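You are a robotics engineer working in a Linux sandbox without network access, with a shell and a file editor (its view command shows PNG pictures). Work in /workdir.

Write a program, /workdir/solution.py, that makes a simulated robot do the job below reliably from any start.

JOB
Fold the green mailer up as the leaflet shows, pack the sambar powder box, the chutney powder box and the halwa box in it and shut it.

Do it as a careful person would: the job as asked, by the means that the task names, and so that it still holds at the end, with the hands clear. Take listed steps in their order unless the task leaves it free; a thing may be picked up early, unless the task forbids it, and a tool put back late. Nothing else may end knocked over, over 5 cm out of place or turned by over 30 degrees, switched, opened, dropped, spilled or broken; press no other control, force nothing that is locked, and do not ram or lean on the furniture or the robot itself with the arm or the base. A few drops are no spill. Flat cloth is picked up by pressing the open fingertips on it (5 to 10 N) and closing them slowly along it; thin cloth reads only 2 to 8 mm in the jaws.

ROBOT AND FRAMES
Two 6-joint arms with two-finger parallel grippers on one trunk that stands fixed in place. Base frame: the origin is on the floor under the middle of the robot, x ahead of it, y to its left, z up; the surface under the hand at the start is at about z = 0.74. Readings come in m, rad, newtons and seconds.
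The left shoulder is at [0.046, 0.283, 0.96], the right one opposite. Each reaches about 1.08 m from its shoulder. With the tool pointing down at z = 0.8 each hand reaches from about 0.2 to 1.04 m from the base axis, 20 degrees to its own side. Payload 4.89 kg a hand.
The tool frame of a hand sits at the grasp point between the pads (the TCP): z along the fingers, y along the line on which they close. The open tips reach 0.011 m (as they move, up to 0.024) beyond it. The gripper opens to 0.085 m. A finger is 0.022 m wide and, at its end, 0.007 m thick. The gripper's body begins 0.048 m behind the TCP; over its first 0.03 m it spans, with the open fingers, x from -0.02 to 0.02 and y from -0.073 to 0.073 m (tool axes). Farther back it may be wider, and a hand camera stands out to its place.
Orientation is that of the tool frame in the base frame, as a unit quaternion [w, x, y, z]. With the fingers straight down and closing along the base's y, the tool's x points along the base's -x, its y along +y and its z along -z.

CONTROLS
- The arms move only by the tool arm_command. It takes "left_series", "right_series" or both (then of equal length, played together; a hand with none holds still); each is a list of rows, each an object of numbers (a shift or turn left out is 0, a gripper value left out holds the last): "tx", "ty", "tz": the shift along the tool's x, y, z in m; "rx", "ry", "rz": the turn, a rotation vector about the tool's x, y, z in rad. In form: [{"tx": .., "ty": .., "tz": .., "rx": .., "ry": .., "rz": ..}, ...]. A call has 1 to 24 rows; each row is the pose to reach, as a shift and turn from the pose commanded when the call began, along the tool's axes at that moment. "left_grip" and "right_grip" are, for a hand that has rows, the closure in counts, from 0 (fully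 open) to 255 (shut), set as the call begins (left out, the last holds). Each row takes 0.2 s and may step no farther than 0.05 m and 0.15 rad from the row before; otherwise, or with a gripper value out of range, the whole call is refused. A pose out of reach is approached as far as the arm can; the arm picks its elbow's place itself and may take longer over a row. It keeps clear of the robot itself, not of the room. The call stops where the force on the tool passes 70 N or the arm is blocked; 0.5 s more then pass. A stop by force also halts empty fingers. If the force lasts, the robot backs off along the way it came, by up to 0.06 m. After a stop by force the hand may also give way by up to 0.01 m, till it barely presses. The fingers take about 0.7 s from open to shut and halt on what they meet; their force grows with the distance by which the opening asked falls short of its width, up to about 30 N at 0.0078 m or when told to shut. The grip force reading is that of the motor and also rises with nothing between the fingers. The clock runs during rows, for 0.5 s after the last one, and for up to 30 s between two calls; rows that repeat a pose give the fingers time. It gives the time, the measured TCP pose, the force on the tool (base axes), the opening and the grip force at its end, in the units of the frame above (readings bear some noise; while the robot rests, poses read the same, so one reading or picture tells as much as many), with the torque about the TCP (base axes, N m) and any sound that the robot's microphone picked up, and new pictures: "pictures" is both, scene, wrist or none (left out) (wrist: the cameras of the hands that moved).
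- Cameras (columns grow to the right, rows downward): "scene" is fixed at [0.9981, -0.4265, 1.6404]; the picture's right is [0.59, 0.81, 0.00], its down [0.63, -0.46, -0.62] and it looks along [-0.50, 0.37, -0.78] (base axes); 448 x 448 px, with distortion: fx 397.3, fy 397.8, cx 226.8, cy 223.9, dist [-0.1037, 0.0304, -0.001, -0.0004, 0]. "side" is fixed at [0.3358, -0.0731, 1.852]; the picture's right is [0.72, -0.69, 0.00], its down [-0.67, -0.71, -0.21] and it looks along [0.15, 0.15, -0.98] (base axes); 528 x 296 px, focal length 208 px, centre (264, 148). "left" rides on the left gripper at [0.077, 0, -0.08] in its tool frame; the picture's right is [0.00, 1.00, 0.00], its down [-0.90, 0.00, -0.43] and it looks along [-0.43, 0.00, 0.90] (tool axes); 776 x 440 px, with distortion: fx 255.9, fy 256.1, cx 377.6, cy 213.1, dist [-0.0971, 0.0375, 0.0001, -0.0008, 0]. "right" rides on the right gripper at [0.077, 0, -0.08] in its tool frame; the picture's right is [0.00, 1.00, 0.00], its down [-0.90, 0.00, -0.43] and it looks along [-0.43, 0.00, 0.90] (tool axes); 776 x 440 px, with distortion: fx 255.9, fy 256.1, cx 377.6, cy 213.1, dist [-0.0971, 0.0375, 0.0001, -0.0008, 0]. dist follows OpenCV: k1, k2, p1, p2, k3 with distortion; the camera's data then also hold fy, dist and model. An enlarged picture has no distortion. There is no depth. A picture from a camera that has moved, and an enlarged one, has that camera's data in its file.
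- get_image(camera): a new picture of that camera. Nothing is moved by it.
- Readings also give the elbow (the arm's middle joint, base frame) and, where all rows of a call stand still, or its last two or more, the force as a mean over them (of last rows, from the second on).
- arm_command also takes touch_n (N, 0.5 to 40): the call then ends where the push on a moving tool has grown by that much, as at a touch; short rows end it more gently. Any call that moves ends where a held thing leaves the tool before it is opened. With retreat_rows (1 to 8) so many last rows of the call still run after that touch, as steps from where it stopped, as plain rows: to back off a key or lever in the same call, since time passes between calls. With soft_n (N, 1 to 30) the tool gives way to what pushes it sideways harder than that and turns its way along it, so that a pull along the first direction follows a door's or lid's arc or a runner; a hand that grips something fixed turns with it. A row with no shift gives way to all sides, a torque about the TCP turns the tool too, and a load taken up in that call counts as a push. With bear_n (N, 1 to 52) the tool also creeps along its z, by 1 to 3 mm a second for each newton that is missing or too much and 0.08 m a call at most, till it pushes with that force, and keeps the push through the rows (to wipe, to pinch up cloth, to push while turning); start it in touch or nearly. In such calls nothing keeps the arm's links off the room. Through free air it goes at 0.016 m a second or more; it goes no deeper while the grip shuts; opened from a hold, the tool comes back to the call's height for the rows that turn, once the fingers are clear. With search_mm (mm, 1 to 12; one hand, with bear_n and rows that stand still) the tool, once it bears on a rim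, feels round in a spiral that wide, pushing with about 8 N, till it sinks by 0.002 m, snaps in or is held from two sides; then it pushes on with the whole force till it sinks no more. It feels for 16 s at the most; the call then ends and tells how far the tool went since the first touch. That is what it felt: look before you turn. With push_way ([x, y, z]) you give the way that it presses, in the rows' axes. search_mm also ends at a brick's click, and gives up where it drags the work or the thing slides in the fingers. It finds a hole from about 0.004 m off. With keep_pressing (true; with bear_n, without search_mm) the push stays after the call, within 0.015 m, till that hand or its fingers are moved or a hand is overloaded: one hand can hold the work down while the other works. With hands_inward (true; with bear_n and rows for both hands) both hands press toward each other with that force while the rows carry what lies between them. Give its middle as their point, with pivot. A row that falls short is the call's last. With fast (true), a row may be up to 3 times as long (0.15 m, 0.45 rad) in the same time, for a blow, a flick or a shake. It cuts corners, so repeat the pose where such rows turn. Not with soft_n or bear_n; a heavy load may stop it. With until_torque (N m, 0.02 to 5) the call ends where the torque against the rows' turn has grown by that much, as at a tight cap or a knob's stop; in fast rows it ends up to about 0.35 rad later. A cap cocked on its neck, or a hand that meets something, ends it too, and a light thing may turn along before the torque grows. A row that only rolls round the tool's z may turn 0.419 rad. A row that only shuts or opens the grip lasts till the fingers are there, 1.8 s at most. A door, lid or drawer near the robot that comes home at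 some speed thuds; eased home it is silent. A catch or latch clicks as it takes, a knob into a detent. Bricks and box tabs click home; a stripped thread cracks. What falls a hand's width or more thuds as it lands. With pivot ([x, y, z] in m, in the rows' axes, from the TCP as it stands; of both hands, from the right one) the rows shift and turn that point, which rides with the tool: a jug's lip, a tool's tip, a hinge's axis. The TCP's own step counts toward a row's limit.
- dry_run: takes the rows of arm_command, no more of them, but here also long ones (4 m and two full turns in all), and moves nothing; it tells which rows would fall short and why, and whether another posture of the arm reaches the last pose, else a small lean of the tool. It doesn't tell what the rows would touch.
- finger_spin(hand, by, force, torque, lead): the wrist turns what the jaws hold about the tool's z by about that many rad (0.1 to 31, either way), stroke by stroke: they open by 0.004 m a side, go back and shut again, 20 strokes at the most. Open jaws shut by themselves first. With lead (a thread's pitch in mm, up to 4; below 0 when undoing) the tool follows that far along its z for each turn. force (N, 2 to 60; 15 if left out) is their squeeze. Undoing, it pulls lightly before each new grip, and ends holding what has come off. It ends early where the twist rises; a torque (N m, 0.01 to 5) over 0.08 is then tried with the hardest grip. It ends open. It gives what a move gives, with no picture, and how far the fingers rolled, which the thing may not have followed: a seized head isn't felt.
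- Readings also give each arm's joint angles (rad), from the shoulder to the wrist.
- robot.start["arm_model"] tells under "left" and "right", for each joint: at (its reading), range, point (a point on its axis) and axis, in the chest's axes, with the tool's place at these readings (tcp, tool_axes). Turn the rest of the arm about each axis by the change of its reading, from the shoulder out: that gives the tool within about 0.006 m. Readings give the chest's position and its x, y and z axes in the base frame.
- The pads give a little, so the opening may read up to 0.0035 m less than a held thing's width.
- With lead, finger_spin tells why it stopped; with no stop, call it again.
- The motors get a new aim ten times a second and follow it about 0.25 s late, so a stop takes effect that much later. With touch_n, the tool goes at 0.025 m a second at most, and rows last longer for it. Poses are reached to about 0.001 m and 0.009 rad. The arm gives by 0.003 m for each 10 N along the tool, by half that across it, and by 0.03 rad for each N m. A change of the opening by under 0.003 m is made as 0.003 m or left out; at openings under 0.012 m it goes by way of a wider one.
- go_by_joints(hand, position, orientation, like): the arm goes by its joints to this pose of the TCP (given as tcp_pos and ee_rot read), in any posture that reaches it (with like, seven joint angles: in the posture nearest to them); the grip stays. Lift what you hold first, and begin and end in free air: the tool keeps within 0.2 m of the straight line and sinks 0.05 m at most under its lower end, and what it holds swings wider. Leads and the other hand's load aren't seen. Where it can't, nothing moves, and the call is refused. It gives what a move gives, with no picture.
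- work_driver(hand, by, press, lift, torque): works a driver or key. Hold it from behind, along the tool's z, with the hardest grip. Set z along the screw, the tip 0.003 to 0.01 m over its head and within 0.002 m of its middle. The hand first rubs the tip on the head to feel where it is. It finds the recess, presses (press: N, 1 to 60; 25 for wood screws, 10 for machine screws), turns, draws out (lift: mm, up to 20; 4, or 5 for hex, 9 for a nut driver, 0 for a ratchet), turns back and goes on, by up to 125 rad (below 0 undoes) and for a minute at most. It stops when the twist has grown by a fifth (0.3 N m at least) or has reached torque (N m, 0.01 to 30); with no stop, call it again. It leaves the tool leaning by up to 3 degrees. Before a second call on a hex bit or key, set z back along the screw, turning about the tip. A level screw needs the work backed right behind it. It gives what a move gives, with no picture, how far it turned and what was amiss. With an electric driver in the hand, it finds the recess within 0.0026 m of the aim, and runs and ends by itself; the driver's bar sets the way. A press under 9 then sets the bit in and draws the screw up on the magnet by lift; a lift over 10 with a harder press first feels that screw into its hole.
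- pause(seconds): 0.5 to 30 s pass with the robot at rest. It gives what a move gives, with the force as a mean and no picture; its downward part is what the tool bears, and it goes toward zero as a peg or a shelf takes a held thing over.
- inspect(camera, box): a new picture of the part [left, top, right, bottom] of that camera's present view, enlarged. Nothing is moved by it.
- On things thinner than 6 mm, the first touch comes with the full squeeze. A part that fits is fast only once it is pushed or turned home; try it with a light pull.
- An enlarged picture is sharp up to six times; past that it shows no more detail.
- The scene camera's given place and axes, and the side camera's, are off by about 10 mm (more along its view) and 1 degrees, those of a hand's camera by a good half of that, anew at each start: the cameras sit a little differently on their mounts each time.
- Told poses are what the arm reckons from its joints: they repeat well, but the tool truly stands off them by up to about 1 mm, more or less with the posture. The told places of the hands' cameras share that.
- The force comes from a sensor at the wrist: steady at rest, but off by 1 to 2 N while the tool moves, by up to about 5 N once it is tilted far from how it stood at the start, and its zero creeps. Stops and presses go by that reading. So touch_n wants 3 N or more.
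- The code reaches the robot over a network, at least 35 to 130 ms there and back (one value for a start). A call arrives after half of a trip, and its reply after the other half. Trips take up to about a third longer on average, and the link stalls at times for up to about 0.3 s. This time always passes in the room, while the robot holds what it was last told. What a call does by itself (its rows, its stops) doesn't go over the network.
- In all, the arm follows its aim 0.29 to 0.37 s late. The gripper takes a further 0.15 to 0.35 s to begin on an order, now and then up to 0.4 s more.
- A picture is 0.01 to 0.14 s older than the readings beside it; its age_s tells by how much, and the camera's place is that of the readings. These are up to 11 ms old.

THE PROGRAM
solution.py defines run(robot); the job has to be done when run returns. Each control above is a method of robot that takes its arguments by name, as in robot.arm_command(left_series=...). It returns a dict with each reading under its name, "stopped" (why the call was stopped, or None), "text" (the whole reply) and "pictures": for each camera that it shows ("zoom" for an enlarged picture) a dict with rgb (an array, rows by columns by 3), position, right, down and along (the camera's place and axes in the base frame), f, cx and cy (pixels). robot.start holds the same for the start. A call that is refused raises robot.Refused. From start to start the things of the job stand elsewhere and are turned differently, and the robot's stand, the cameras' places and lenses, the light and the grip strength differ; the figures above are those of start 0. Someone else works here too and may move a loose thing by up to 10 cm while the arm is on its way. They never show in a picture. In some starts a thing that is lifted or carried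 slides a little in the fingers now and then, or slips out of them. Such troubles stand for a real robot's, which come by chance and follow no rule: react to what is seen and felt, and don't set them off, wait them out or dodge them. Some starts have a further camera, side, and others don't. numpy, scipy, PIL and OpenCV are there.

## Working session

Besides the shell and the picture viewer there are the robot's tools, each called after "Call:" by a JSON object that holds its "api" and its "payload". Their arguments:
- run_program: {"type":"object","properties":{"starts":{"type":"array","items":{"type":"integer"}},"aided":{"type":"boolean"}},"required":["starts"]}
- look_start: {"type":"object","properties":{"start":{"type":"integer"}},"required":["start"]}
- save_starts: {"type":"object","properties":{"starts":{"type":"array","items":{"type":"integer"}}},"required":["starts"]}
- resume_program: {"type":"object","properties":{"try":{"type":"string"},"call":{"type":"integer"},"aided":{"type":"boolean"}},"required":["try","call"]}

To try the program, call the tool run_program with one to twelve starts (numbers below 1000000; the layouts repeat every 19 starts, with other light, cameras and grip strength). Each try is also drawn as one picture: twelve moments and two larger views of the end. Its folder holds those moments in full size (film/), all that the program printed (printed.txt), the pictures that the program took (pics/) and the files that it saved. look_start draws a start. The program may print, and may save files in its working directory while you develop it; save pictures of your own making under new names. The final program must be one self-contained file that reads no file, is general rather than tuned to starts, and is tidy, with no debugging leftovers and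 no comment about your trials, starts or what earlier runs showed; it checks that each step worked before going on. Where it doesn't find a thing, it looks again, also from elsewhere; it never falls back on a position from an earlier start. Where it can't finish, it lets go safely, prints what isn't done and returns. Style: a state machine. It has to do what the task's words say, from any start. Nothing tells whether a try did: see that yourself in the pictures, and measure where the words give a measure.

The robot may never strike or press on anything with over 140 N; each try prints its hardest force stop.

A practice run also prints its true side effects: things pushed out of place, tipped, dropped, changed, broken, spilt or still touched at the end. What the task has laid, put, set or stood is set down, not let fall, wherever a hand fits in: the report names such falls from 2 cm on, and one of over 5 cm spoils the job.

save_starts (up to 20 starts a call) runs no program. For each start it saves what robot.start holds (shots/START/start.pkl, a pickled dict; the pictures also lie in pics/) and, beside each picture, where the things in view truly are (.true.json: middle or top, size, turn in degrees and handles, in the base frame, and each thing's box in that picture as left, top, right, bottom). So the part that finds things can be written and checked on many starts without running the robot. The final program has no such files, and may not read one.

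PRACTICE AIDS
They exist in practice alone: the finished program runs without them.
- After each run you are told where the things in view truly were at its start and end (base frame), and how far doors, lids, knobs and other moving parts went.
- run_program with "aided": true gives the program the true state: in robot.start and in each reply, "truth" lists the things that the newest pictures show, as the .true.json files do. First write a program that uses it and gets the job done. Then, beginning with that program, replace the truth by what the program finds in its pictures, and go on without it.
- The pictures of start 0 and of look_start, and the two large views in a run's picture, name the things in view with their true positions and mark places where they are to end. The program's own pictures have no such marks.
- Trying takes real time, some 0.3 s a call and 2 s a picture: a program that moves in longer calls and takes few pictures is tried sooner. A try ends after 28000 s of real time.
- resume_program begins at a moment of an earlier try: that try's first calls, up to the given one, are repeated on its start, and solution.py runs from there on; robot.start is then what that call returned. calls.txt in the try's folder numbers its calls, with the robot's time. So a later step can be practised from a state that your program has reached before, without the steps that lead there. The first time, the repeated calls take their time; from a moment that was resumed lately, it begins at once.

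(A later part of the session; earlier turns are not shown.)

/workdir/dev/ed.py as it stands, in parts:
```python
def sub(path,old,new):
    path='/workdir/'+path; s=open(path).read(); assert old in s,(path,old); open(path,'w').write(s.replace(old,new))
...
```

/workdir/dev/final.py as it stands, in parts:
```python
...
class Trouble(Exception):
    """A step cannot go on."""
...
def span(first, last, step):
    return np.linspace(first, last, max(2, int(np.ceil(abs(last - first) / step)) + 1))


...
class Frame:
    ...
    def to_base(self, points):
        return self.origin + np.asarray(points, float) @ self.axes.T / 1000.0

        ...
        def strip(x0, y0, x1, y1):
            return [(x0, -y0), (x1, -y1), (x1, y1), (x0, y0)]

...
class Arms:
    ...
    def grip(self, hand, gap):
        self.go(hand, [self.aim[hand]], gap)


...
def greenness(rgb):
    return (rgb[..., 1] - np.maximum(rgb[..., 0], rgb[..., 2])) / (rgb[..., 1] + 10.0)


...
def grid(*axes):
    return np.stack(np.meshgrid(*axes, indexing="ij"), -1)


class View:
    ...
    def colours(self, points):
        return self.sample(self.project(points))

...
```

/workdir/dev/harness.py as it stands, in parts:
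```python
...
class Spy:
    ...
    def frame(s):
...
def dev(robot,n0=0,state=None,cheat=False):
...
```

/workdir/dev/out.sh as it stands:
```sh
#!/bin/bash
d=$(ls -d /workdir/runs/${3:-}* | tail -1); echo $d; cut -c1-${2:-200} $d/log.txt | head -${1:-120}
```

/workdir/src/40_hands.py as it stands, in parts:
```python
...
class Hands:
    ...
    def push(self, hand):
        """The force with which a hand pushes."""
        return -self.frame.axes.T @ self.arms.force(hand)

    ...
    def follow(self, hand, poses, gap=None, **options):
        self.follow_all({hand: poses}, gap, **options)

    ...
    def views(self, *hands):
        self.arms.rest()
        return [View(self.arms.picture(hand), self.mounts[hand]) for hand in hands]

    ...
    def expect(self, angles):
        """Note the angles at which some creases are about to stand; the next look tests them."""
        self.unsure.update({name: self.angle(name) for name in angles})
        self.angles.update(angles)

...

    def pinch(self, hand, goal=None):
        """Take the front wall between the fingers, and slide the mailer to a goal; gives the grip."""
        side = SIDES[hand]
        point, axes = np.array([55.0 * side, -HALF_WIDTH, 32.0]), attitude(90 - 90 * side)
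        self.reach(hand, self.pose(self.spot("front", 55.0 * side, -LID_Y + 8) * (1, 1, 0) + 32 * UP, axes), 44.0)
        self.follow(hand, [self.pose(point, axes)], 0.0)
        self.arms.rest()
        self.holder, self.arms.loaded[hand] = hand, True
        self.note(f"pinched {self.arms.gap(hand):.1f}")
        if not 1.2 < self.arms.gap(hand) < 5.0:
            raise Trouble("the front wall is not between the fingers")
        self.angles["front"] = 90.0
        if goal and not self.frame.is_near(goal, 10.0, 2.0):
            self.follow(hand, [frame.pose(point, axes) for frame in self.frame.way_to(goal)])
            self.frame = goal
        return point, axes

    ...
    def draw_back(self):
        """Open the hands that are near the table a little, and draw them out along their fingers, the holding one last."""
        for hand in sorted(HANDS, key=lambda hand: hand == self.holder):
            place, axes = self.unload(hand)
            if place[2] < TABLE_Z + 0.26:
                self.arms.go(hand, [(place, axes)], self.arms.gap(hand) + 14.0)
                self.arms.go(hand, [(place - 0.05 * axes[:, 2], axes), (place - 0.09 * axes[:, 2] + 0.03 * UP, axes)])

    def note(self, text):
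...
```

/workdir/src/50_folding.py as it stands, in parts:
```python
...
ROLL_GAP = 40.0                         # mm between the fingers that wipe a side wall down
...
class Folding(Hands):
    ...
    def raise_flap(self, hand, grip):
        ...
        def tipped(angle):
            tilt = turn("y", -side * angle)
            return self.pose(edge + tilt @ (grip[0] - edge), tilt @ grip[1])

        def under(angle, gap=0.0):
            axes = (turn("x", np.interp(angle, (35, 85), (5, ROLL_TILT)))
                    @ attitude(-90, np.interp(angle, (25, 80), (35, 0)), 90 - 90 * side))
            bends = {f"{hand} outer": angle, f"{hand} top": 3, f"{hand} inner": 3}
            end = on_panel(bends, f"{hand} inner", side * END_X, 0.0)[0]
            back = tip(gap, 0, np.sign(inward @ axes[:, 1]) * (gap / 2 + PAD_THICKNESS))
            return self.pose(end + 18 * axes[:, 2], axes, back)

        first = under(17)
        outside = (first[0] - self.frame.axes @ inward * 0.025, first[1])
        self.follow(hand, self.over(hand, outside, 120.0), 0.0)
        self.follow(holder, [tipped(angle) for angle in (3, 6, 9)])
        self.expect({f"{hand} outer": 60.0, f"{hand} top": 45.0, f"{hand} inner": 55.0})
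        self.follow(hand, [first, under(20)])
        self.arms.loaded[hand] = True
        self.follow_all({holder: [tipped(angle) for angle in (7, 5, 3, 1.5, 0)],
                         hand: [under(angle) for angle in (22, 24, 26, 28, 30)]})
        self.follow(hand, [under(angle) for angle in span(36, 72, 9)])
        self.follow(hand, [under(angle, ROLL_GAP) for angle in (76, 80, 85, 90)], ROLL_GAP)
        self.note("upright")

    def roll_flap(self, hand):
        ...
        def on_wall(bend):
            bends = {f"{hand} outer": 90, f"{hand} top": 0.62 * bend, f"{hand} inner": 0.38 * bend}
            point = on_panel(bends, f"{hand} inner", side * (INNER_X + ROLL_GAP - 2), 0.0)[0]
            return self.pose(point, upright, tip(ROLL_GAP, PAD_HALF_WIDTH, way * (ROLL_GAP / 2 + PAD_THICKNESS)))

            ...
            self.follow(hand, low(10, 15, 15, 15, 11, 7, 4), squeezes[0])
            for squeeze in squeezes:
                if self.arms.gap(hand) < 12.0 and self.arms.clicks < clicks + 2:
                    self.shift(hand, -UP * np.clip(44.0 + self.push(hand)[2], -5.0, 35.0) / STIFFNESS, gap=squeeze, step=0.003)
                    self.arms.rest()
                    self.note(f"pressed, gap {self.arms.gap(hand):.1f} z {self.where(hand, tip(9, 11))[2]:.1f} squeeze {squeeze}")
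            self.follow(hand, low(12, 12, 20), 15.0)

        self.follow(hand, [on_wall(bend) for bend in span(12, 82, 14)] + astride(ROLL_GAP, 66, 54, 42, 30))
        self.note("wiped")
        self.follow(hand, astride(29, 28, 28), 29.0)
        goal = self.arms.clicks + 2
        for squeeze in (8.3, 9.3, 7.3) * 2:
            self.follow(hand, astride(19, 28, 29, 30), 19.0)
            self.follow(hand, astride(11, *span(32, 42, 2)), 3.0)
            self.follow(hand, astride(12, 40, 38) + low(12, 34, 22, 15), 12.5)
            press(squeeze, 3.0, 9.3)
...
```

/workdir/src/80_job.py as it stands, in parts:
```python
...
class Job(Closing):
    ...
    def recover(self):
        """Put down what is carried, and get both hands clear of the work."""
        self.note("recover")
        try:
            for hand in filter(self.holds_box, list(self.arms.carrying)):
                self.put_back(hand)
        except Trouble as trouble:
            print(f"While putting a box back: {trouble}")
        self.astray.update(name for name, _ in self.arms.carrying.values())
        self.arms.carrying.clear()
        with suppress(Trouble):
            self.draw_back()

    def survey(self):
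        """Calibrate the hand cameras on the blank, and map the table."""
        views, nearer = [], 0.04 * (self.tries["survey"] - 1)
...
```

```bash
cd /workdir && cat src/00_head.py src/10_geometry.py; sed -n 200,420p src/30_seeing.py
```

```text
"""Folds the green mailer, packs the three boxes into it and shuts it.

The hand cameras are calibrated on the flat blank. After each step a model of the
mailer is fitted to their pictures, which gives its place and its crease angles;
a step whose result falls short is done again.
"""
from collections import Counter
from contextlib import suppress
from functools import cached_property

import cv2
import numpy as np
from scipy.ndimage import map_coordinates
from scipy.spatial.transform import Rotation


class Trouble(Exception):
    """A step cannot go on."""
# ---------------------------------------------------------------- geometry

HANDS = ("left", "right")
DOWN = np.diag([-1.0, 1.0, -1.0])       # fingers down, camera towards the robot
UP = np.array([0.0, 0.0, 1.0])
TABLE_Z = 0.74
OPEN = 85.0                             # mm between the pads
PAD_HALF_WIDTH = 11.0
PAD_THICKNESS = 7.5


def sin(degrees):
    return np.sin(np.radians(degrees))


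def cos(degrees):
    return np.cos(np.radians(degrees))


def wrap(degrees, middle=0.0):
    return (degrees - middle + 180.0) % 360.0 - 180.0 + middle


def unit(vector):
    vector = np.asarray(vector, float)
    return vector / np.linalg.norm(vector, axis=-1, keepdims=True)


def span(first, last, step):
    return np.linspace(first, last, max(2, int(np.ceil(abs(last - first) / step)) + 1))


def turn(axis, degrees):
    """Rotation matrix about 'x', 'y', 'z' or a unit vector."""
    if isinstance(axis, str):
        axis = np.eye(3)["xyz".index(axis)]
    return cv2.Rodrigues(np.radians(degrees) * np.asarray(axis, float))[0]


def attitude(camera=-90.0, lean=0.0, towards=0.0):
    """Tool axes: the camera stands at one bearing, the hand leans towards another."""
    return turn((-sin(towards), cos(towards), 0.0), lean) @ turn("z", camera + 180.0) @ DOWN


def tip_reach(gap):
    """How far the fingertips stand beyond the TCP at this opening, in mm."""
    return np.sqrt(57.5 ** 2 - (gap / 2 - 5.7) ** 2) - 33.2


def tip(gap=0.0, x=0.0, y=0.0):
    """A point of the tool, level with the fingertips, in mm."""
    return np.array([x, y, tip_reach(gap)])


def leading_corner(axes, direction, gap=0.0):
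    """The point of the fingertips that goes first along a direction."""
    local = np.clip(4 * axes.T @ direction, -1, 1)
    return tip(gap, PAD_HALF_WIDTH * local[0], (gap / 2 + PAD_THICKNESS) * local[1])


class Frame:
    """A place on the table; points in it are in mm above the table top."""

    def __init__(self, x, y, yaw):
        self.x, self.y, self.yaw = float(x), float(y), float(yaw)
        self.origin = np.array([x, y, TABLE_Z])
        self.axes = turn("z", yaw)

    def to_base(self, points):
        return self.origin + np.asarray(points, float) @ self.axes.T / 1000.0

    def from_base(self, points):
        return (np.asarray(points, float) - self.origin) @ self.axes * 1000.0

    def moved(self, x, y, yaw=0.0):
        """This frame shifted along its own axes and turned."""
        return Frame(*self.to_base((x, y, 0.0))[:2], self.yaw + yaw)

    def is_near(self, goal, mm, degrees):
        return np.linalg.norm(self.from_base(goal.origin)) < mm and abs(wrap(goal.yaw - self.yaw)) < degrees

    def way_to(self, goal):
        """Frames that lead to another one in small steps."""
        shift, swing = self.from_base(goal.origin)[:2], wrap(goal.yaw - self.yaw)
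        shares = span(0.0, 1.0, 1 / max(abs(swing) / 4, np.linalg.norm(shift) / 15, 1))[1:]
        return [self.moved(*shift * share, swing * share) for share in shares]

    def pose(self, point, axes, tool_point=None):
        """The TCP pose that puts a point of the tool (default: the shut tips) at a point."""
        tool_point = tip() if tool_point is None else tool_point
        return self.to_base(np.asarray(point, float) - axes @ tool_point), self.axes @ axes


# ---------------------------------------------------------------- the mailer and the boxes

CARD = 3.0
HALF_LENGTH, HALF_WIDTH, HEIGHT = 108.3, 60.4, 63.0
EAR_X, WING_X = 104.8, 97.0
LID_Y, TUCK_Y, END_Y = 123.4, 241.0, 297.5
TOP_X, INNER_X, END_X = 171.4, 178.1, 237.5
SIDES = {"left": -1, "right": 1}
MIDDLE = np.array([0.0, 50.0, 0.0])     # middle of the flat blank
BLANK_RADIUS = 260.0

BOXES = {"sambar": (90.0, 52.0), "chutney": (75.0, 50.0), "halwa": (85.0, 50.0)}
BOX_HEIGHT = 20.0


def mirrored(half):
    return half + [(-x, y) for x, y in reversed(half)]


def make_panels():
    """name: (parent, point on the crease, axis of folding, outline), as the blank lies flat."""
    notch = [(10.5 * cos(a), -LID_Y + 10.5 * sin(a)) for a in (75, 50, 25, 0)]
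    corner = [(72 + 20 * cos(a), END_Y - 20 + 20 * sin(a)) for a in (0, 22, 45, 68, 90)]
    ear = [(EAR_X, 63), (156, 63), (159.5, 68), (159.5, 105), (135, 118.5), (EAR_X, 121)]
    wing = [(WING_X, 126), (105, 127.5), (115, 132), (123, 137.5), (135, 151), (144, 164),
            (150, 176), (150, 215), (WING_X, 234)]
    panels = {
        "base": (None, None, None,
                 mirrored([(HALF_LENGTH, -HALF_WIDTH), (HALF_LENGTH, HALF_WIDTH)])),
        "front": ("base", (0, -HALF_WIDTH), (-1, 0),
                  mirrored(notch + [(EAR_X, -LID_Y), (EAR_X, -HALF_WIDTH)])),
        "back": ("base", (0, HALF_WIDTH), (1, 0), mirrored([(EAR_X, HALF_WIDTH), (EAR_X, LID_Y)])),
        "lid": ("back", (0, LID_Y), (1, 0), mirrored([(WING_X, LID_Y), (WING_X, TUCK_Y)])),
        "tuck": ("lid", (0, TUCK_Y), (1, 0), mirrored([(92, TUCK_Y)] + corner)),
    }
    for side, s in SIDES.items():
        def add(name, parent, x, outline):
            panels[f"{side} {name}"] = (parent, (s * x, 0), (0, -s), [(s * u, v) for u, v in outline])

        def strip(x0, y0, x1, y1):
            return [(x0, -y0), (x1, -y1), (x1, y1), (x0, y0)]

        add("front ear", "front", EAR_X, [(u, -v) for u, v in ear])
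        add("back ear", "back", EAR_X, ear)
        add("wing", "lid", WING_X, wing)
        add("outer", "base", HALF_LENGTH, strip(HALF_LENGTH, 61.7, TOP_X, 61.7))
        add("top", f"{side} outer", TOP_X, strip(TOP_X, 57.4, INNER_X, 57.4))
        add("inner", f"{side} top", INNER_X, strip(INNER_X, 57.4, END_X, 54.5))
    return panels


PANELS = make_panels()


def place_panels(angles):
    """name: (rotation, shift) that carries each panel from flat to the given crease angles."""
    placed = {"base": (np.eye(3), np.zeros(3))}
    for name, (parent, point, axis, _) in PANELS.items():
        if parent:
            outer_turn, outer_shift = placed[parent]
            point = np.array([*point, CARD / 2])
            own = turn((*axis, 0.0), angles.get(name, 0.0))
            placed[name] = (outer_turn @ own, outer_turn @ (point - own @ point) + outer_shift)
    return placed


def on_panel(angles, name, x, y, z=0.0):
    """Where a point of the flat blank (z = 0: its outer face) lies, and the panel's axes."""
    axes, shift = place_panels(angles)[name]
    return axes @ (x, y, z) + shift, axes
        matches = [unpack(state).edges(view, reach) for view in views]
        for _ in range(4):
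            off = misfit(state, matches)
            slopes = np.column_stack([(misfit(state + 0.01 * step, matches) - off) / 0.01 for step in np.eye(len(state))])
            weighted = slopes.T / (1 + (off / (0.25 * reach)) ** 2)
            state = state - np.linalg.solve(weighted @ slopes + np.diag(spread ** -2), weighted @ off + state * spread ** -2)
    agreeing = np.count_nonzero(np.abs(misfit(state, matches)) < 1.5)
    return unpack(state), agreeing / max(sum(match[-1] for match in matches), 30)


def search_place(views, shape):
    """The shape where it covers most green, within a hand's width of where it was."""
    for reach, swing in ((120.0, 36.0), (24.0, 8.0)):
        shifts = np.linspace(-reach, reach, 7)
        moves = grid(shifts, shifts, np.linspace(-swing, swing, 5)).reshape(-1, 3)
        shape = max((Shape(shape.frame.moved(*move), shape.angles) for move in moves), key=lambda one: one.votes(views))
    return shape


def search_angle(views, shape, name, lowest, beyond):
    """The shape with one crease at the angle, from the lowest to so far beyond its own, that the pictures speak for most."""
    def support(one):
        found, due = np.sum([(len(panels), count) for panels, *_, count in (one.edges(view, 3) for view in views)], 0)
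        return one.votes(views) + found - (due - found) - 0.04 * abs(one.angles[name] - shape.angles[name])

    angles = np.arange(shape.angles[name] + beyond, min(shape.angles[name], lowest, 0.0) - 2.5, -5.0)
    return max((Shape(shape.frame, {**shape.angles, name: angle}) for angle in angles), key=support)


def search_blank(views):
    """The flat blank, wherever it lies on the table."""
    step, half = 6.0, 50
    cells = grid(np.arange(-100, 1250, step), np.arange(-800, 800, step), [0.0])[:, :, 0]
    votes = np.zeros(cells.shape[:2], np.float32)
    for view in views:
        rgb = view.colours(cells / 1000.0 + TABLE_Z * UP)
        votes += np.where(greenness(rgb) > GREEN, 1.0, -1.0) * ~is_robot(rgb)
    chart, around = CHARTS.any(0), grid(*[np.arange(-half, half + 1) * step] * 2, [0.0])[:, :, 0]
    found = []
    for yaw in np.arange(-180.0, 180.0, 4.0):
        spot = np.clip((around @ turn("z", yaw) + MIDDLE)[..., :2] + CHART_ORIGIN, 0, CHART_SIZE - 1).astype(int)
        match = cv2.matchTemplate(votes.clip(-1, 1), chart[spot[..., 1], spot[..., 0]].astype(np.float32), cv2.TM_CCORR)
        row, column = np.unravel_index(np.argmax(match), match.shape)
        found.append((match[row, column], *cells[row + half, column + half, :2] / 1000.0, yaw))
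    return Shape(Frame(*max(found)[1:]).moved(*-MIDDLE[:2]), {})


# ---------------------------------------------------------------- finding the boxes

BORDER = 4.0                            # mm of colour round a box's white label
CLEAR = 0.06                            # least step in chroma from label to border
BORDER_HUES = {"chutney": 5.0, "sambar": 42.0, "halwa": 80.0}       # degrees in the chroma plane


def border_contrasts(view, name, places, height, size):
    """For each place (x, y, yaw) of a box: the step in chroma from label to border, on its four sides."""
    half = np.array(BOXES[name][::-1]) / 2
    spots = np.array([[[side * (half - inset) + along * side[::-1] * (half - 9) for along in np.linspace(-1, 1, 7)]
                       for side in np.array([(1, 0), (-1, 0), (0, 1), (0, -1)])]
                      for inset in (BORDER - 2.0, BORDER + 2.0)]) @ (1, 1j) * size / 1000.0
    spots = np.multiply.outer(np.exp(1j * np.radians(places[:, 2])), spots) + (places[:, :2] @ (1, 1j))[:, None, None, None]
    rgb = view.colours(np.stack([spots.real, spots.imag, np.full(spots.shape, TABLE_Z + height / 1000.0)], -1))
    hues = chroma(rgb)
    return np.mean((hues[:, 0] - hues[:, 1]) * ~is_robot(rgb).any(1)[..., None], -2)


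def fit_box(view, name, near, height=BOX_HEIGHT, reach=12.0, swing=90.0, size=1.0):
    """The best place of a box close to a frame, and how clearly it shows (0: not at all)."""
    hue = np.array([cos(BORDER_HUES[name]), sin(BORDER_HUES[name])])
    best = np.array([near.x, near.y, near.yaw])
    for reach, step, swing, notch in ((reach, 3.0, swing, 9.0), (3.0, 1.0, 6.0, 2.0), (0.8, 0.4, 1.5, 0.5)):
        shifts = span(-reach, reach, step) / 1000.0
        places = best + grid(shifts, shifts, span(-swing, swing, notch)).reshape(-1, 3)
        contrasts = border_contrasts(view, name, places, height, size)
        index = np.argmax(np.sqrt((contrasts @ hue).clip(0)).sum(-1))
        best, sides = places[index], contrasts[index]
    seen = np.degrees(np.arctan2(*sides.sum(0)[::-1]))
    its_colour = min(BORDER_HUES, key=lambda key: abs(BORDER_HUES[key] - seen)) == name
    return Frame(*best), np.sort(sides @ hue)[:2].clip(0).prod() ** 0.5 * its_colour


def pale_patches(view, count):
    """The middles of the label-sized patches that stand out most by being pale."""
    cells = grid(np.arange(0.15, 1.05, 0.004), np.arange(-0.8, 0.8, 0.004), [TABLE_Z + BOX_HEIGHT / 1000.0])[:, :, 0]
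    rgb = view.colours(cells)
    warmth = chroma(rgb).sum(-1).clip(0.0, 1.2)
    label = cv2.blur((~is_robot(rgb) & (greenness(rgb) < GREEN)).astype(np.float32), (9, 9)) > 0.7
    contrast = (cv2.blur(warmth, (25, 25)) - cv2.blur(warmth, (9, 9))) * label
    peaks = np.argwhere((contrast > 0.03) & (contrast == cv2.dilate(contrast, np.ones((13, 13)))))
    return [Frame(*cells[row, column, :2], 0.0) for row, column in sorted(peaks, key=lambda peak: -contrast[tuple(peak)])[:count]]


def search_boxes(views, names, guesses=None, heights=(BOX_HEIGHT,), reach=12.0):
    """name: frame, for those of the boxes that the pictures show, near the guesses or anywhere on the table."""
    fits = [(name, *fit_box(view, name, patch, height, reach))
            for view in views for patch in guesses or pale_patches(view, 6) for name in names for height in heights]
    found = {}
    for name, box, contrast in sorted(fits, key=lambda fit: -fit[2]):
        if contrast > CLEAR and name not in found and not any(box.is_near(one, 35.0, 360.0) for one in found.values()):
            found[name] = box
    return found


# ---------------------------------------------------------------- the table

WORKING_HALF_WIDTH = 0.375              # m to each side in which no box may stand while the mailer is folded


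class Table:
    """A map of the table top: where it ends, and where the leaflet's stand takes up room."""

    STEP = 0.005

    def __init__(self, views, frame, boxes):
        self.xs, self.ys = np.arange(0.15, 1.05, self.STEP), np.arange(-0.6, 0.6, self.STEP)
        self.cells = grid(self.xs, self.ys, [TABLE_Z])[:, :, 0]
        from_blank = self.from_blank(frame)
        top = (from_blank < 0.008) | (self.from_boxes(boxes) < 0.06)
        for view in views:
            rgb = view.colours(self.cells)
            plain = ~is_robot(rgb) & (greenness(rgb) < 0.0)
            beside = plain & (from_blank > 0.01) & (from_blank < 0.06)
            if beside.any():
                red, yellow = np.moveaxis(chroma(rgb) - np.median(chroma(rgb[beside]), 0), -1, 0)
                wood = plain & (red + yellow > -0.12) & (np.abs(red - yellow) < 0.2)
                top |= cv2.medianBlur(wood.astype(np.uint8), 5) > 0
        self.top = cv2.morphologyEx(top.astype(np.uint8), cv2.MORPH_CLOSE, np.ones((5, 5))) > 0
        middle = np.searchsorted(self.xs, frame.to_base(MIDDLE)[0])
        on_top = self.top[:middle, np.abs(self.ys) < 0.4].mean(1) > 0.6
        self.near = self.xs[middle - np.argmin(np.r_[on_top[::-1], False])]
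        self.far = self.xs[middle - 1 + np.argmin(np.pad(self.top[middle:], ((0, 1), (0, 0))), 0)]

    def distance_to(self, mask):
        return cv2.distanceTransform((~mask).astype(np.uint8), cv2.DIST_L2, 5) * self.STEP

    def from_blank(self, frame):
        spot = np.clip(frame.from_base(self.cells)[..., :2] + CHART_ORIGIN, 0, CHART_SIZE - 1).astype(int)
        return self.distance_to(CHARTS.any(0)[spot[..., 1], spot[..., 0]])

    def from_boxes(self, boxes):
        distances = [np.linalg.norm(self.cells - box.origin, axis=-1) for box in boxes]
        return np.min([np.ones(self.cells.shape[:2]), *distances], 0)

    def place(self, wanted, in_front, behind):
        """A working place on the middle line, with room (m) towards the robot and towards the leaflet."""
        return Frame(min(max(wanted, self.near + in_front), self.far[np.abs(self.ys) < 0.12].min() - behind), 0.0, -90.0)

    def turning_x(self):
        """How far out the blank's middle may lie while it is turned."""
        radius = BLANK_RADIUS / 1000.0 + 0.015
        within = np.abs(self.ys) < radius
        return np.min(self.far[within] - np.sqrt(radius ** 2 - self.ys[within] ** 2))

    def parking(self, box, others, frame):
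        """The free spot beside the working room that is nearest to a box."""
        free = ((self.distance_to(~self.top) > 0.07) & (self.from_boxes(others) > 0.125) & (self.from_blank(frame) > 0.07)
                & (self.cells[..., 1] * np.sign(box.y) > WORKING_HALF_WIDTH + 0.03) & (np.abs(self.cells[..., 0] - 0.6) < 0.16))
        if not free.any():
            raise Trouble("there is no room to set a box aside")
        spots = self.cells[free]
        return Frame(*spots[np.argmin(np.linalg.norm(spots - box.origin, axis=-1))][:2], -90.0)
```

```bash
cd /workdir && python - <<'E'
exec(open('dev/ed.py').read())
sub('src/40_hands.py','''                self.arms.go(hand, [(place, axes)], self.arms.gap(hand) + 14.0)
                self.arms.go(hand, [(place - 0.05 * axes[:, 2], axes), (place - 0.09 * axes[:, 2] + 0.03 * UP, axes)])
''','''                with suppress(Trouble):
                    self.arms.go(hand, [(place, axes)], self.arms.gap(hand) + 14.0)
                with suppress(Trouble):
                    self.arms.go(hand, [(place - 0.05 * axes[:, 2], axes), (place - 0.09 * axes[:, 2] + 0.03 * UP, axes)])
''')
sub('src/80_job.py','''        with suppress(Trouble):
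            self.draw_back()
''','''        self.draw_back()
''')
sub('src/40_hands.py','''        if not 1.2 < self.arms.gap(hand) < 5.0:
''','''        if not self.has_card(hand):
''')
sub('src/40_hands.py','''    def pinch(self, hand, goal=None):''','''    def has_card(self, hand):
        return 1.2 < self.arms.gap(hand) < 5.0

    def pinch(self, hand, goal=None):''')
sub('src/50_folding.py','''        self.follow(holder, [tipped(angle) for angle in (3, 6, 9)])
        self.expect({f"{hand} outer": 60.0, f"{hand} top": 45.0, f"{hand} inner": 55.0})
''','''        resting = self.push(holder)
        self.follow(holder, [tipped(angle) for angle in (3, 6, 9)])
        self.expect({f"{hand} outer": 30.0})
''')
sub('src/50_folding.py','''        self.follow(hand, [under(angle) for angle in span(36, 72, 9)])
        self.follow(hand, [under(angle, ROLL_GAP) for angle in (76, 80, 85, 90)], ROLL_GAP)
        self.note("upright")
''','''        self.note(f"level again {resting[2] - self.push(holder)[2]:.1f}")
        if not self.has_card(holder) or resting[2] - self.push(holder)[2] > 6.0:
            raise Trouble("the front wall has slid in the fingers")
        self.follow(hand, [under(angle) for angle in span(36, 72, 9)])
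        self.follow(hand, [under(angle, ROLL_GAP) for angle in (76, 80, 85, 90)], ROLL_GAP)
        where_it_lay = self.frame.to_base(grid(side * span(TOP_X, END_X - 15, 5), span(-30, 30, 10), [CARD]))
        green = np.mean(greenness(self.views(hand)[0].colours(where_it_lay)) > GREEN)
        self.note(f"upright {green:.2f}")
        if green > 0.5:
            raise Trouble(f"the {hand} flap has not come up")
''')
sub('src/50_folding.py','''        self.follow(hand, [on_wall(bend) for bend in span(12, 82, 14)]''','''        self.expect({f"{hand} outer": 60.0, f"{hand} top": 45.0, f"{hand} inner": 55.0})
        self.follow(hand, [on_wall(bend) for bend in span(12, 82, 14)]''')
E
cat > dev/t5.py <<'E'
@guarded
def run(robot):
    mode=open('/workdir/dev/mode').read().strip()
    R,j=dev(robot,183,'059_start103')
    j.stop=('pack',)
    done=[]
    note=j.note
    def n(t):
        note(t)
        if not done and t.startswith(mode): done.append(1); raise Trouble('injected')
    j.note=n
    if mode.startswith('slip'):
        f=j.follow
        def g(hand,poses,*a,**k):
            f(hand,poses,*a,**k)
            import traceback
            if not done and 'raise_flap' in [x.name for x in traceback.extract_stack()] and len(poses)==(3 if mode=='slip1' else 2) and (hand=='left')==(mode=='slip1'):
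                done.append(1); j.arms.grip('left',8.0); j.arms.grip('left',0.0); j.note('let slip')
        j.follow=g
    j.run(j.first)
E
echo slip1 > dev/mode; bash dev/mk.sh t5
```

```text
(no output)
```

Call:
{"api": "resume_program", "payload": {"try": "059_start103", "call": 183, "aided": true}}

```text
start 103: the program ran to its end; ended at 527 s after 93 calls; force stops 0; side effects: none; picture: runs/068_start103/film.png
truly, at the start (base frame, m): green mailer middle [0.615, 0.05, 0.741], turned -132.0 degrees; sambar powder box middle [0.493, 0.304, 0.75], turned -60.0 degrees; green mailer inside top [0.618, 0.047, 0.743], turned -132.0 degrees; chutney powder box middle [0.643, 0.317, 0.75], turned -70.0 degrees; halwa box middle [0.654, -0.411, 0.75], turned 40.0 degrees; green mailer right back ear middle [0.595, -0.109, 0.741], turned to 0.0 degrees (shut 90.0, open 0.0); green mailer right wall top middle [0.499, -0.08, 0.741], turned to 0.0 degrees (shut 90.0, open 0.0); green mailer right inner wall middle [0.476, -0.106, 0.741], turned to 0.0 degrees (shut 90.0, open 0.0); green mailer right outer wall middle [0.522, -0.054, 0.741], turned to -0.0 degrees (shut 90.0, open 0.0); green mailer right lid wing middle [0.672, -0.162, 0.741], turned to 0.0 degrees (shut 90.0, open 0.0); green mailer right front ear middle [0.46, 0.012, 0.741], turned to -0.0 degrees (shut 90.0, open 0.0); green mailer back wall middle [0.684, -0.011, 0.741], turned to -0.0 degrees (shut 90.0, open 0.0); green mailer lid middle [0.751, -0.072, 0.741], turned to -0.0 degrees (shut 90.0, open 0.0); green mailer left front ear middle [0.635, 0.209, 0.741], turned to -0.0 degrees (shut 90.0, open 0.0); green mailer front wall middle [0.547, 0.111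, 0.741], turned to 0.0 degrees (shut 90.0, open 0.0); green mailer tuck flap middle [0.816, -0.129, 0.741], turned to -0.0 degrees (shut 90.0, open 0.0)
truly, at the end (base frame, m): green mailer middle [0.466, 0.0, 0.741], turned -91.0 degrees; sambar powder box middle [0.498, 0.404, 0.75], turned 0.0 degrees; green mailer inside top [0.47, 0.0, 0.743], turned -91.0 degrees; chutney powder box middle [0.649, 0.404, 0.75], turned 0.0 degrees; halwa box middle [0.654, -0.411, 0.75], turned 40.0 degrees; green mailer tuck flap middle [0.509, -0.001, 0.947], turned to 24.1 degrees (shut 90.0, open 0.0); green mailer right lid wing middle [0.522, -0.122, 0.864], turned to 0.2 degrees (shut 90.0, open 0.0); green mailer left lid wing middle [0.526, 0.119, 0.864], turned to 0.3 degrees (shut 90.0, open 0.0); green mailer right wall top middle [0.464, -0.105, 0.804], turned to 93.4 degrees (shut 90.0, open 0.0); green mailer left wall top middle [0.468, 0.105, 0.804], turned to 93.6 degrees (shut 90.0, open 0.0); green mailer lid middle [0.525, -0.001, 0.863], turned to 3.4 degrees (shut 90.0, open 0.0); green mailer right front ear middle [0.431, -0.105, 0.772], turned to 89.5 degrees (shut 90.0, open 0.0); green mailer right outer wall middle [0.464, -0.109, 0.773], turned to 89.6 degrees (shut 90.0, open 0.0); green mailer right inner wall middle [0.464, -0.101, 0.773], turned to 86.0 degrees (shut 90.0, open 0.0); green mailer left outer wall middle [0.468, 0.108, 0.773], turned to 89.6 degrees (shut 90.0, open 0.0); green mailer left inner wall middle [0.468, 0.101, 0.773], turned to 85.7 degrees (shut 90.0, open 0.0)
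truly, parts that move: green mailer right back ear turns from 90 (shut) to 0 (open) degrees: 0 at the start, -12.3 to 148.7 on the way, 89.5 at the end; green mailer right wall top turns from 90 (shut) to 0 (open) degrees: 0 at the start, -0.1 to 94.6 on the way, 93.4 at the end; green mailer right inner wall turns from 90 (shut) to 0 (open) degrees: 0 at the start, 0 to 111.1 on the way, 86 at the end; green mailer right outer wall turns from 90 (shut) to 0 (open) degrees: -0 at the start, -0 to 90.3 on the way, 89.6 at the end; green mailer right lid wing turns from 90 (shut) to 0 (open) degrees: 0 at the start, 0 to 0.3 on the way, 0.2 at the end; green mailer right front ear turns from 90 (shut) to 0 (open) degrees: -0 at the start, -22.6 to 149.6 on the way, 89.5 at the end; green mailer back wall turns from 90 (shut) to 0 (open) degrees: -0 at the start, -0.1 to 148.4 on the way, 88.1 at the end; green mailer lid turns from 90 (shut) to 0 (open) degrees: -0 at the start, -0 to 15.9 on the way, 3.4 at the end
```

```bash
cd /workdir && bash dev/out.sh 80 200
```

```text
/workdir/runs/068_start103
== sides at call 183, 367 s
[186] pinched 2.6 | L[-0.8  0.3  0.8] R[-0.5 -0.1  0.5] | d[-0.9 -0. ] 0.1 t0 | back=78 front=90 lid=4
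[189] look1  q0.90 0.465 0.001 -91 err[0.2 1.4] -0.1 front=90 LFE=90 RFE=89 tuck=26? back=76(78) lid=6(4) LBE=90 RBE=88
[192] squared | L[-1.2  0.7  0.2] R[0.3 0.5 0.8] | d[-0.9 -0.1] 0.0 t0 | back=87 front=90
[196] let slip | L[-0.5  1.  -1.1] R[-0.1  0.1  1.5] | d[-6.2  0.6] 0.0 t0 | back=85 front=89 lid=4
[198] level again 19.8 | L[-8.2 -1.6 19.9] R[0.3 0.3 0.8] | d[-0.9  1.1] 0.0 t0 | back=84 front=90
While rolling the side walls: the front wall has slid in the fingers
[198] recover | L[-8.2 -1.6 19.9] R[0.3 0.3 0.8] | d[-0.9  1.1] 0.0 t0 | back=84 front=90
[206] look2  q0.87 0.467 0.000 -91 err[-0.1  0.6] 0.1 front=78(85) LFE=90 RFE=89 tuck=25 back=83? lid=5 LBE=90 RBE=88 RO=1
== sides at call 206, 408 s
[209] pinched 2.6 | L[-0.9  0.4  0.8] R[-0.3 -0.1  0.9] | d[-0.8  0.3] 0.1 t0 | back=82 front=90 lid=4
[212] look1  q0.86 0.465 0.001 -91 err[0.2 1.4] -0.1 front=90 LFE=90 RFE=89 tuck=26? back=80(82) lid=5(4) LBE=90 RBE=87 RO=1?
[215] squared | L[-0.8  0.3  0.1] R[0.7 0.5 1. ] | d[-0.9  0.2] 0.1 t0 | back=86 front=90
[219] level again 1.3 | L[-2.   0.8  0.7] R[ 1.   0.  -0.6] | d[-1.   0.3] 0.2 t1 | back=84 front=90 RI=8 RO=26 RT=9
[223] upright 0.00 | L[-1.7  1.   1.3] R[ 0.2 -0.2  0.3] | d[-1.4  0.9] 0.3 t0 | back=84 front=89 RI=6 RO=90 RT=6
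[224] wiped | L[-1.3  0.9 -0.8] R[-1.7 -0.5  3.2] | d[-1.2  0.5] 0.2 t0 | back=84 front=90 RI=51 RO=90 RT=88
  ~~ call 230 heard: click, click
[234] pressed, gap 9.6 z 7.2 squeeze 9.3 | L[-0.8  2.1 -1.4] R[-0.9 -2.9 43. ] | d[-0.6 -0.4] 0.1 t0 | back=88 front=90 RI=86 RO=90 RT=95
[236] rolled | L[-1.5  1.4 -0.5] R[-1.1 -0.6 -0.1] | d[-0.2 -0.1] -0.1 t0 | front=90 lid=4 RI=86 RO=90 RT=94
[242] look2  q0.89 0.466 -0.000 -91 err[-0.2  0.4] 0.5 front=90? LFE=91(89) tuck=24 back=87? lid=5(4) LBE=90
== sides at call 242, 474 s
[245] pinched 2.6 | L[-1.2  0.1 -1.3] R[-0.4 -0.3  0.3] | d[-0.1  0.7] -0.0 t0 | back=88 front=90 lid=4 RI=86 RO=90 RT=94
[248] look1  q0.90 0.466 -0.001 -91 err[-0.8  0.6] 0.1 front=90 LFE=91 tuck=25? back=87 lid=5 LBE=90
[252] level again 0.9 | L[-2.1  1.2 -1.8] R[0.2 0.1 0.9] | d[-0.2  0.5] -0.0 t0 | front=90 LI=8 LO=27 LT=9 RI=86 RO=90 RT=94
[256] upright 0.00 | L[-1.9  0.3  1. ] R[0.2 0.4 0.5] | d[0.2 0.4] -0.1 t0 | front=90 LI=6 LO=90 LT=6 RI=86 RO=90 RT=94
[257] wiped | L[-1.   0.1  3.4] R[ 0.1 -0.2  0.9] | d[0.6 0.5] -0.2 t0 | front=90 LI=37 LO=90 LT=100 RI=86 RO=90 RT=94
  ~~ call 263 heard: click, click
[264] pressed, gap 9.6 z 9.0 squeeze 8.3 | L[-5.4 -3.6 41.2] R[-0.5  0.9 -0.6] | d[-0.   0.5] -0.0 t0 | front=90 LI=89 LO=90 LT=91 RI=86 RO=90 RT=93
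[268] pressed, gap 9.6 z 6.3 squeeze 9.3 | L[-2.8 -3.3 45.5] R[-1.9  1.  -0.7] | d[0.  0.5] -0.0 t0 | front=90 LI=86 LO=90 LT=95 RI=86 RO=90 RT=93
[270] rolled | L[-2.6 -0.6 -0.7] R[-0.   0.1  0.5] | d[-0.   0.5] -0.0 t0 | front=90 LI=86 LO=90 LT=94 RI=86 RO=90 RT=93
[276] look2  q0.91 0.465 -0.000 -91 err[-0.4  0.7] -0.1 tuck=25 lid=3
== sides at call 276, 526 s
== pack at call 276, 526 s
EXIT
```

```bash
cd /workdir && echo wiped > dev/mode
```

```text
(no output)
```

Call:
{"api": "resume_program", "payload": {"try": "059_start103", "call": 183, "aided": true}}

```text
start 103: the program ran to its end; ended at 838 s after 253 calls; force stops 7, the hardest at 72 N; side effects: none; picture: runs/069_start103/film.png
truly, at the start (base frame, m): green mailer middle [0.615, 0.05, 0.741], turned -132.0 degrees; sambar powder box middle [0.493, 0.304, 0.75], turned -60.0 degrees; green mailer inside top [0.618, 0.047, 0.743], turned -132.0 degrees; chutney powder box middle [0.643, 0.317, 0.75], turned -70.0 degrees; halwa box middle [0.654, -0.411, 0.75], turned 40.0 degrees; green mailer right back ear middle [0.595, -0.109, 0.741], turned to 0.0 degrees (shut 90.0, open 0.0); green mailer right wall top middle [0.499, -0.08, 0.741], turned to 0.0 degrees (shut 90.0, open 0.0); green mailer right inner wall middle [0.476, -0.106, 0.741], turned to 0.0 degrees (shut 90.0, open 0.0); green mailer right outer wall middle [0.522, -0.054, 0.741], turned to -0.0 degrees (shut 90.0, open 0.0); green mailer right lid wing middle [0.672, -0.162, 0.741], turned to 0.0 degrees (shut 90.0, open 0.0); green mailer right front ear middle [0.46, 0.012, 0.741], turned to -0.0 degrees (shut 90.0, open 0.0); green mailer back wall middle [0.684, -0.011, 0.741], turned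 to -0.0 degrees (shut 90.0, open 0.0); green mailer lid middle [0.751, -0.072, 0.741], turned to -0.0 degrees (shut 90.0, open 0.0); green mailer left front ear middle [0.635, 0.209, 0.741], turned to -0.0 degrees (shut 90.0, open 0.0); green mailer front wall middle [0.547, 0.111, 0.741], turned to 0.0 degrees (shut 90.0, open 0.0); green mailer tuck flap middle [0.816, -0.129, 0.741], turned to -0.0 degrees (shut 90.0, open 0.0)
truly, at the end (base frame, m): green mailer middle [0.468, 0.0, 0.741], turned -91.0 degrees; sambar powder box middle [0.498, 0.404, 0.75], turned 0.0 degrees; green mailer inside top [0.472, 0.0, 0.743], turned -91.0 degrees; chutney powder box middle [0.649, 0.404, 0.75], turned 0.0 degrees; halwa box middle [0.654, -0.411, 0.75], turned 40.0 degrees; green mailer right inner wall middle [0.467, -0.135, 0.822], turned to 25.6 degrees (shut 90.0, open 0.0); green mailer right wall top middle [0.467, -0.151, 0.792], turned to 47.0 degrees (shut 90.0, open 0.0); green mailer right front ear middle [0.431, -0.103, 0.774], turned to 93.2 degrees (shut 90.0, open 0.0); green mailer right lid wing middle [0.555, -0.122, 0.861], turned to -1.3 degrees (shut 90.0, open 0.0); green mailer right outer wall middle [0.467, -0.13, 0.765], turned to 47.7 degrees (shut 90.0, open 0.0); green mailer right back ear middle [0.509, -0.107, 0.777], turned to 87.7 degrees (shut 90.0, open 0.0); green mailer left front ear middle [0.434, 0.105, 0.774], turned to 89.2 degrees (shut 90.0, open 0.0); green mailer front wall middle [0.405, 0.0, 0.773], turned to 85.1 degrees (shut 90.0, open 0.0); green mailer tuck flap middle [0.562, -0.002, 0.945], turned to 23.9 degrees (shut 90.0, open 0.0); green mailer lid middle [0.556, -0.002, 0.86], turned to 2.8 degrees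 (shut 90.0, open 0.0); green mailer left lid wing middle [0.558, 0.119, 0.861], turned to 0.2 degrees (shut 90.0, open 0.0)
truly, parts that move: green mailer right back ear turns from 90 (shut) to 0 (open) degrees: 0 at the start, 0 to 145.9 on the way, 87.7 at the end; green mailer right wall top turns from 90 (shut) to 0 (open) degrees: 0 at the start, -0.1 to 86.6 on the way, 47 at the end; green mailer right inner wall turns from 90 (shut) to 0 (open) degrees: 0 at the start, 0 to 52 on the way, 25.6 at the end; green mailer right outer wall turns from 90 (shut) to 0 (open) degrees: -0 at the start, -0 to 90.2 on the way, 47.7 at the end; green mailer right lid wing turns from 90 (shut) to 0 (open) degrees: 0 at the start, -2.6 to 0.2 on the way, -1.3 at the end; green mailer right front ear turns from 90 (shut) to 0 (open) degrees: -0 at the start, -0 to 160.2 on the way, 93.2 at the end; green mailer back wall turns from 90 (shut) to 0 (open) degrees: -0 at the start, -0 to 92.2 on the way, 75.6 at the end; green mailer lid turns from 90 (shut) to 0 (open) degrees: -0 at the start, -0 to 4.1 on the way, 2.8 at the end
```

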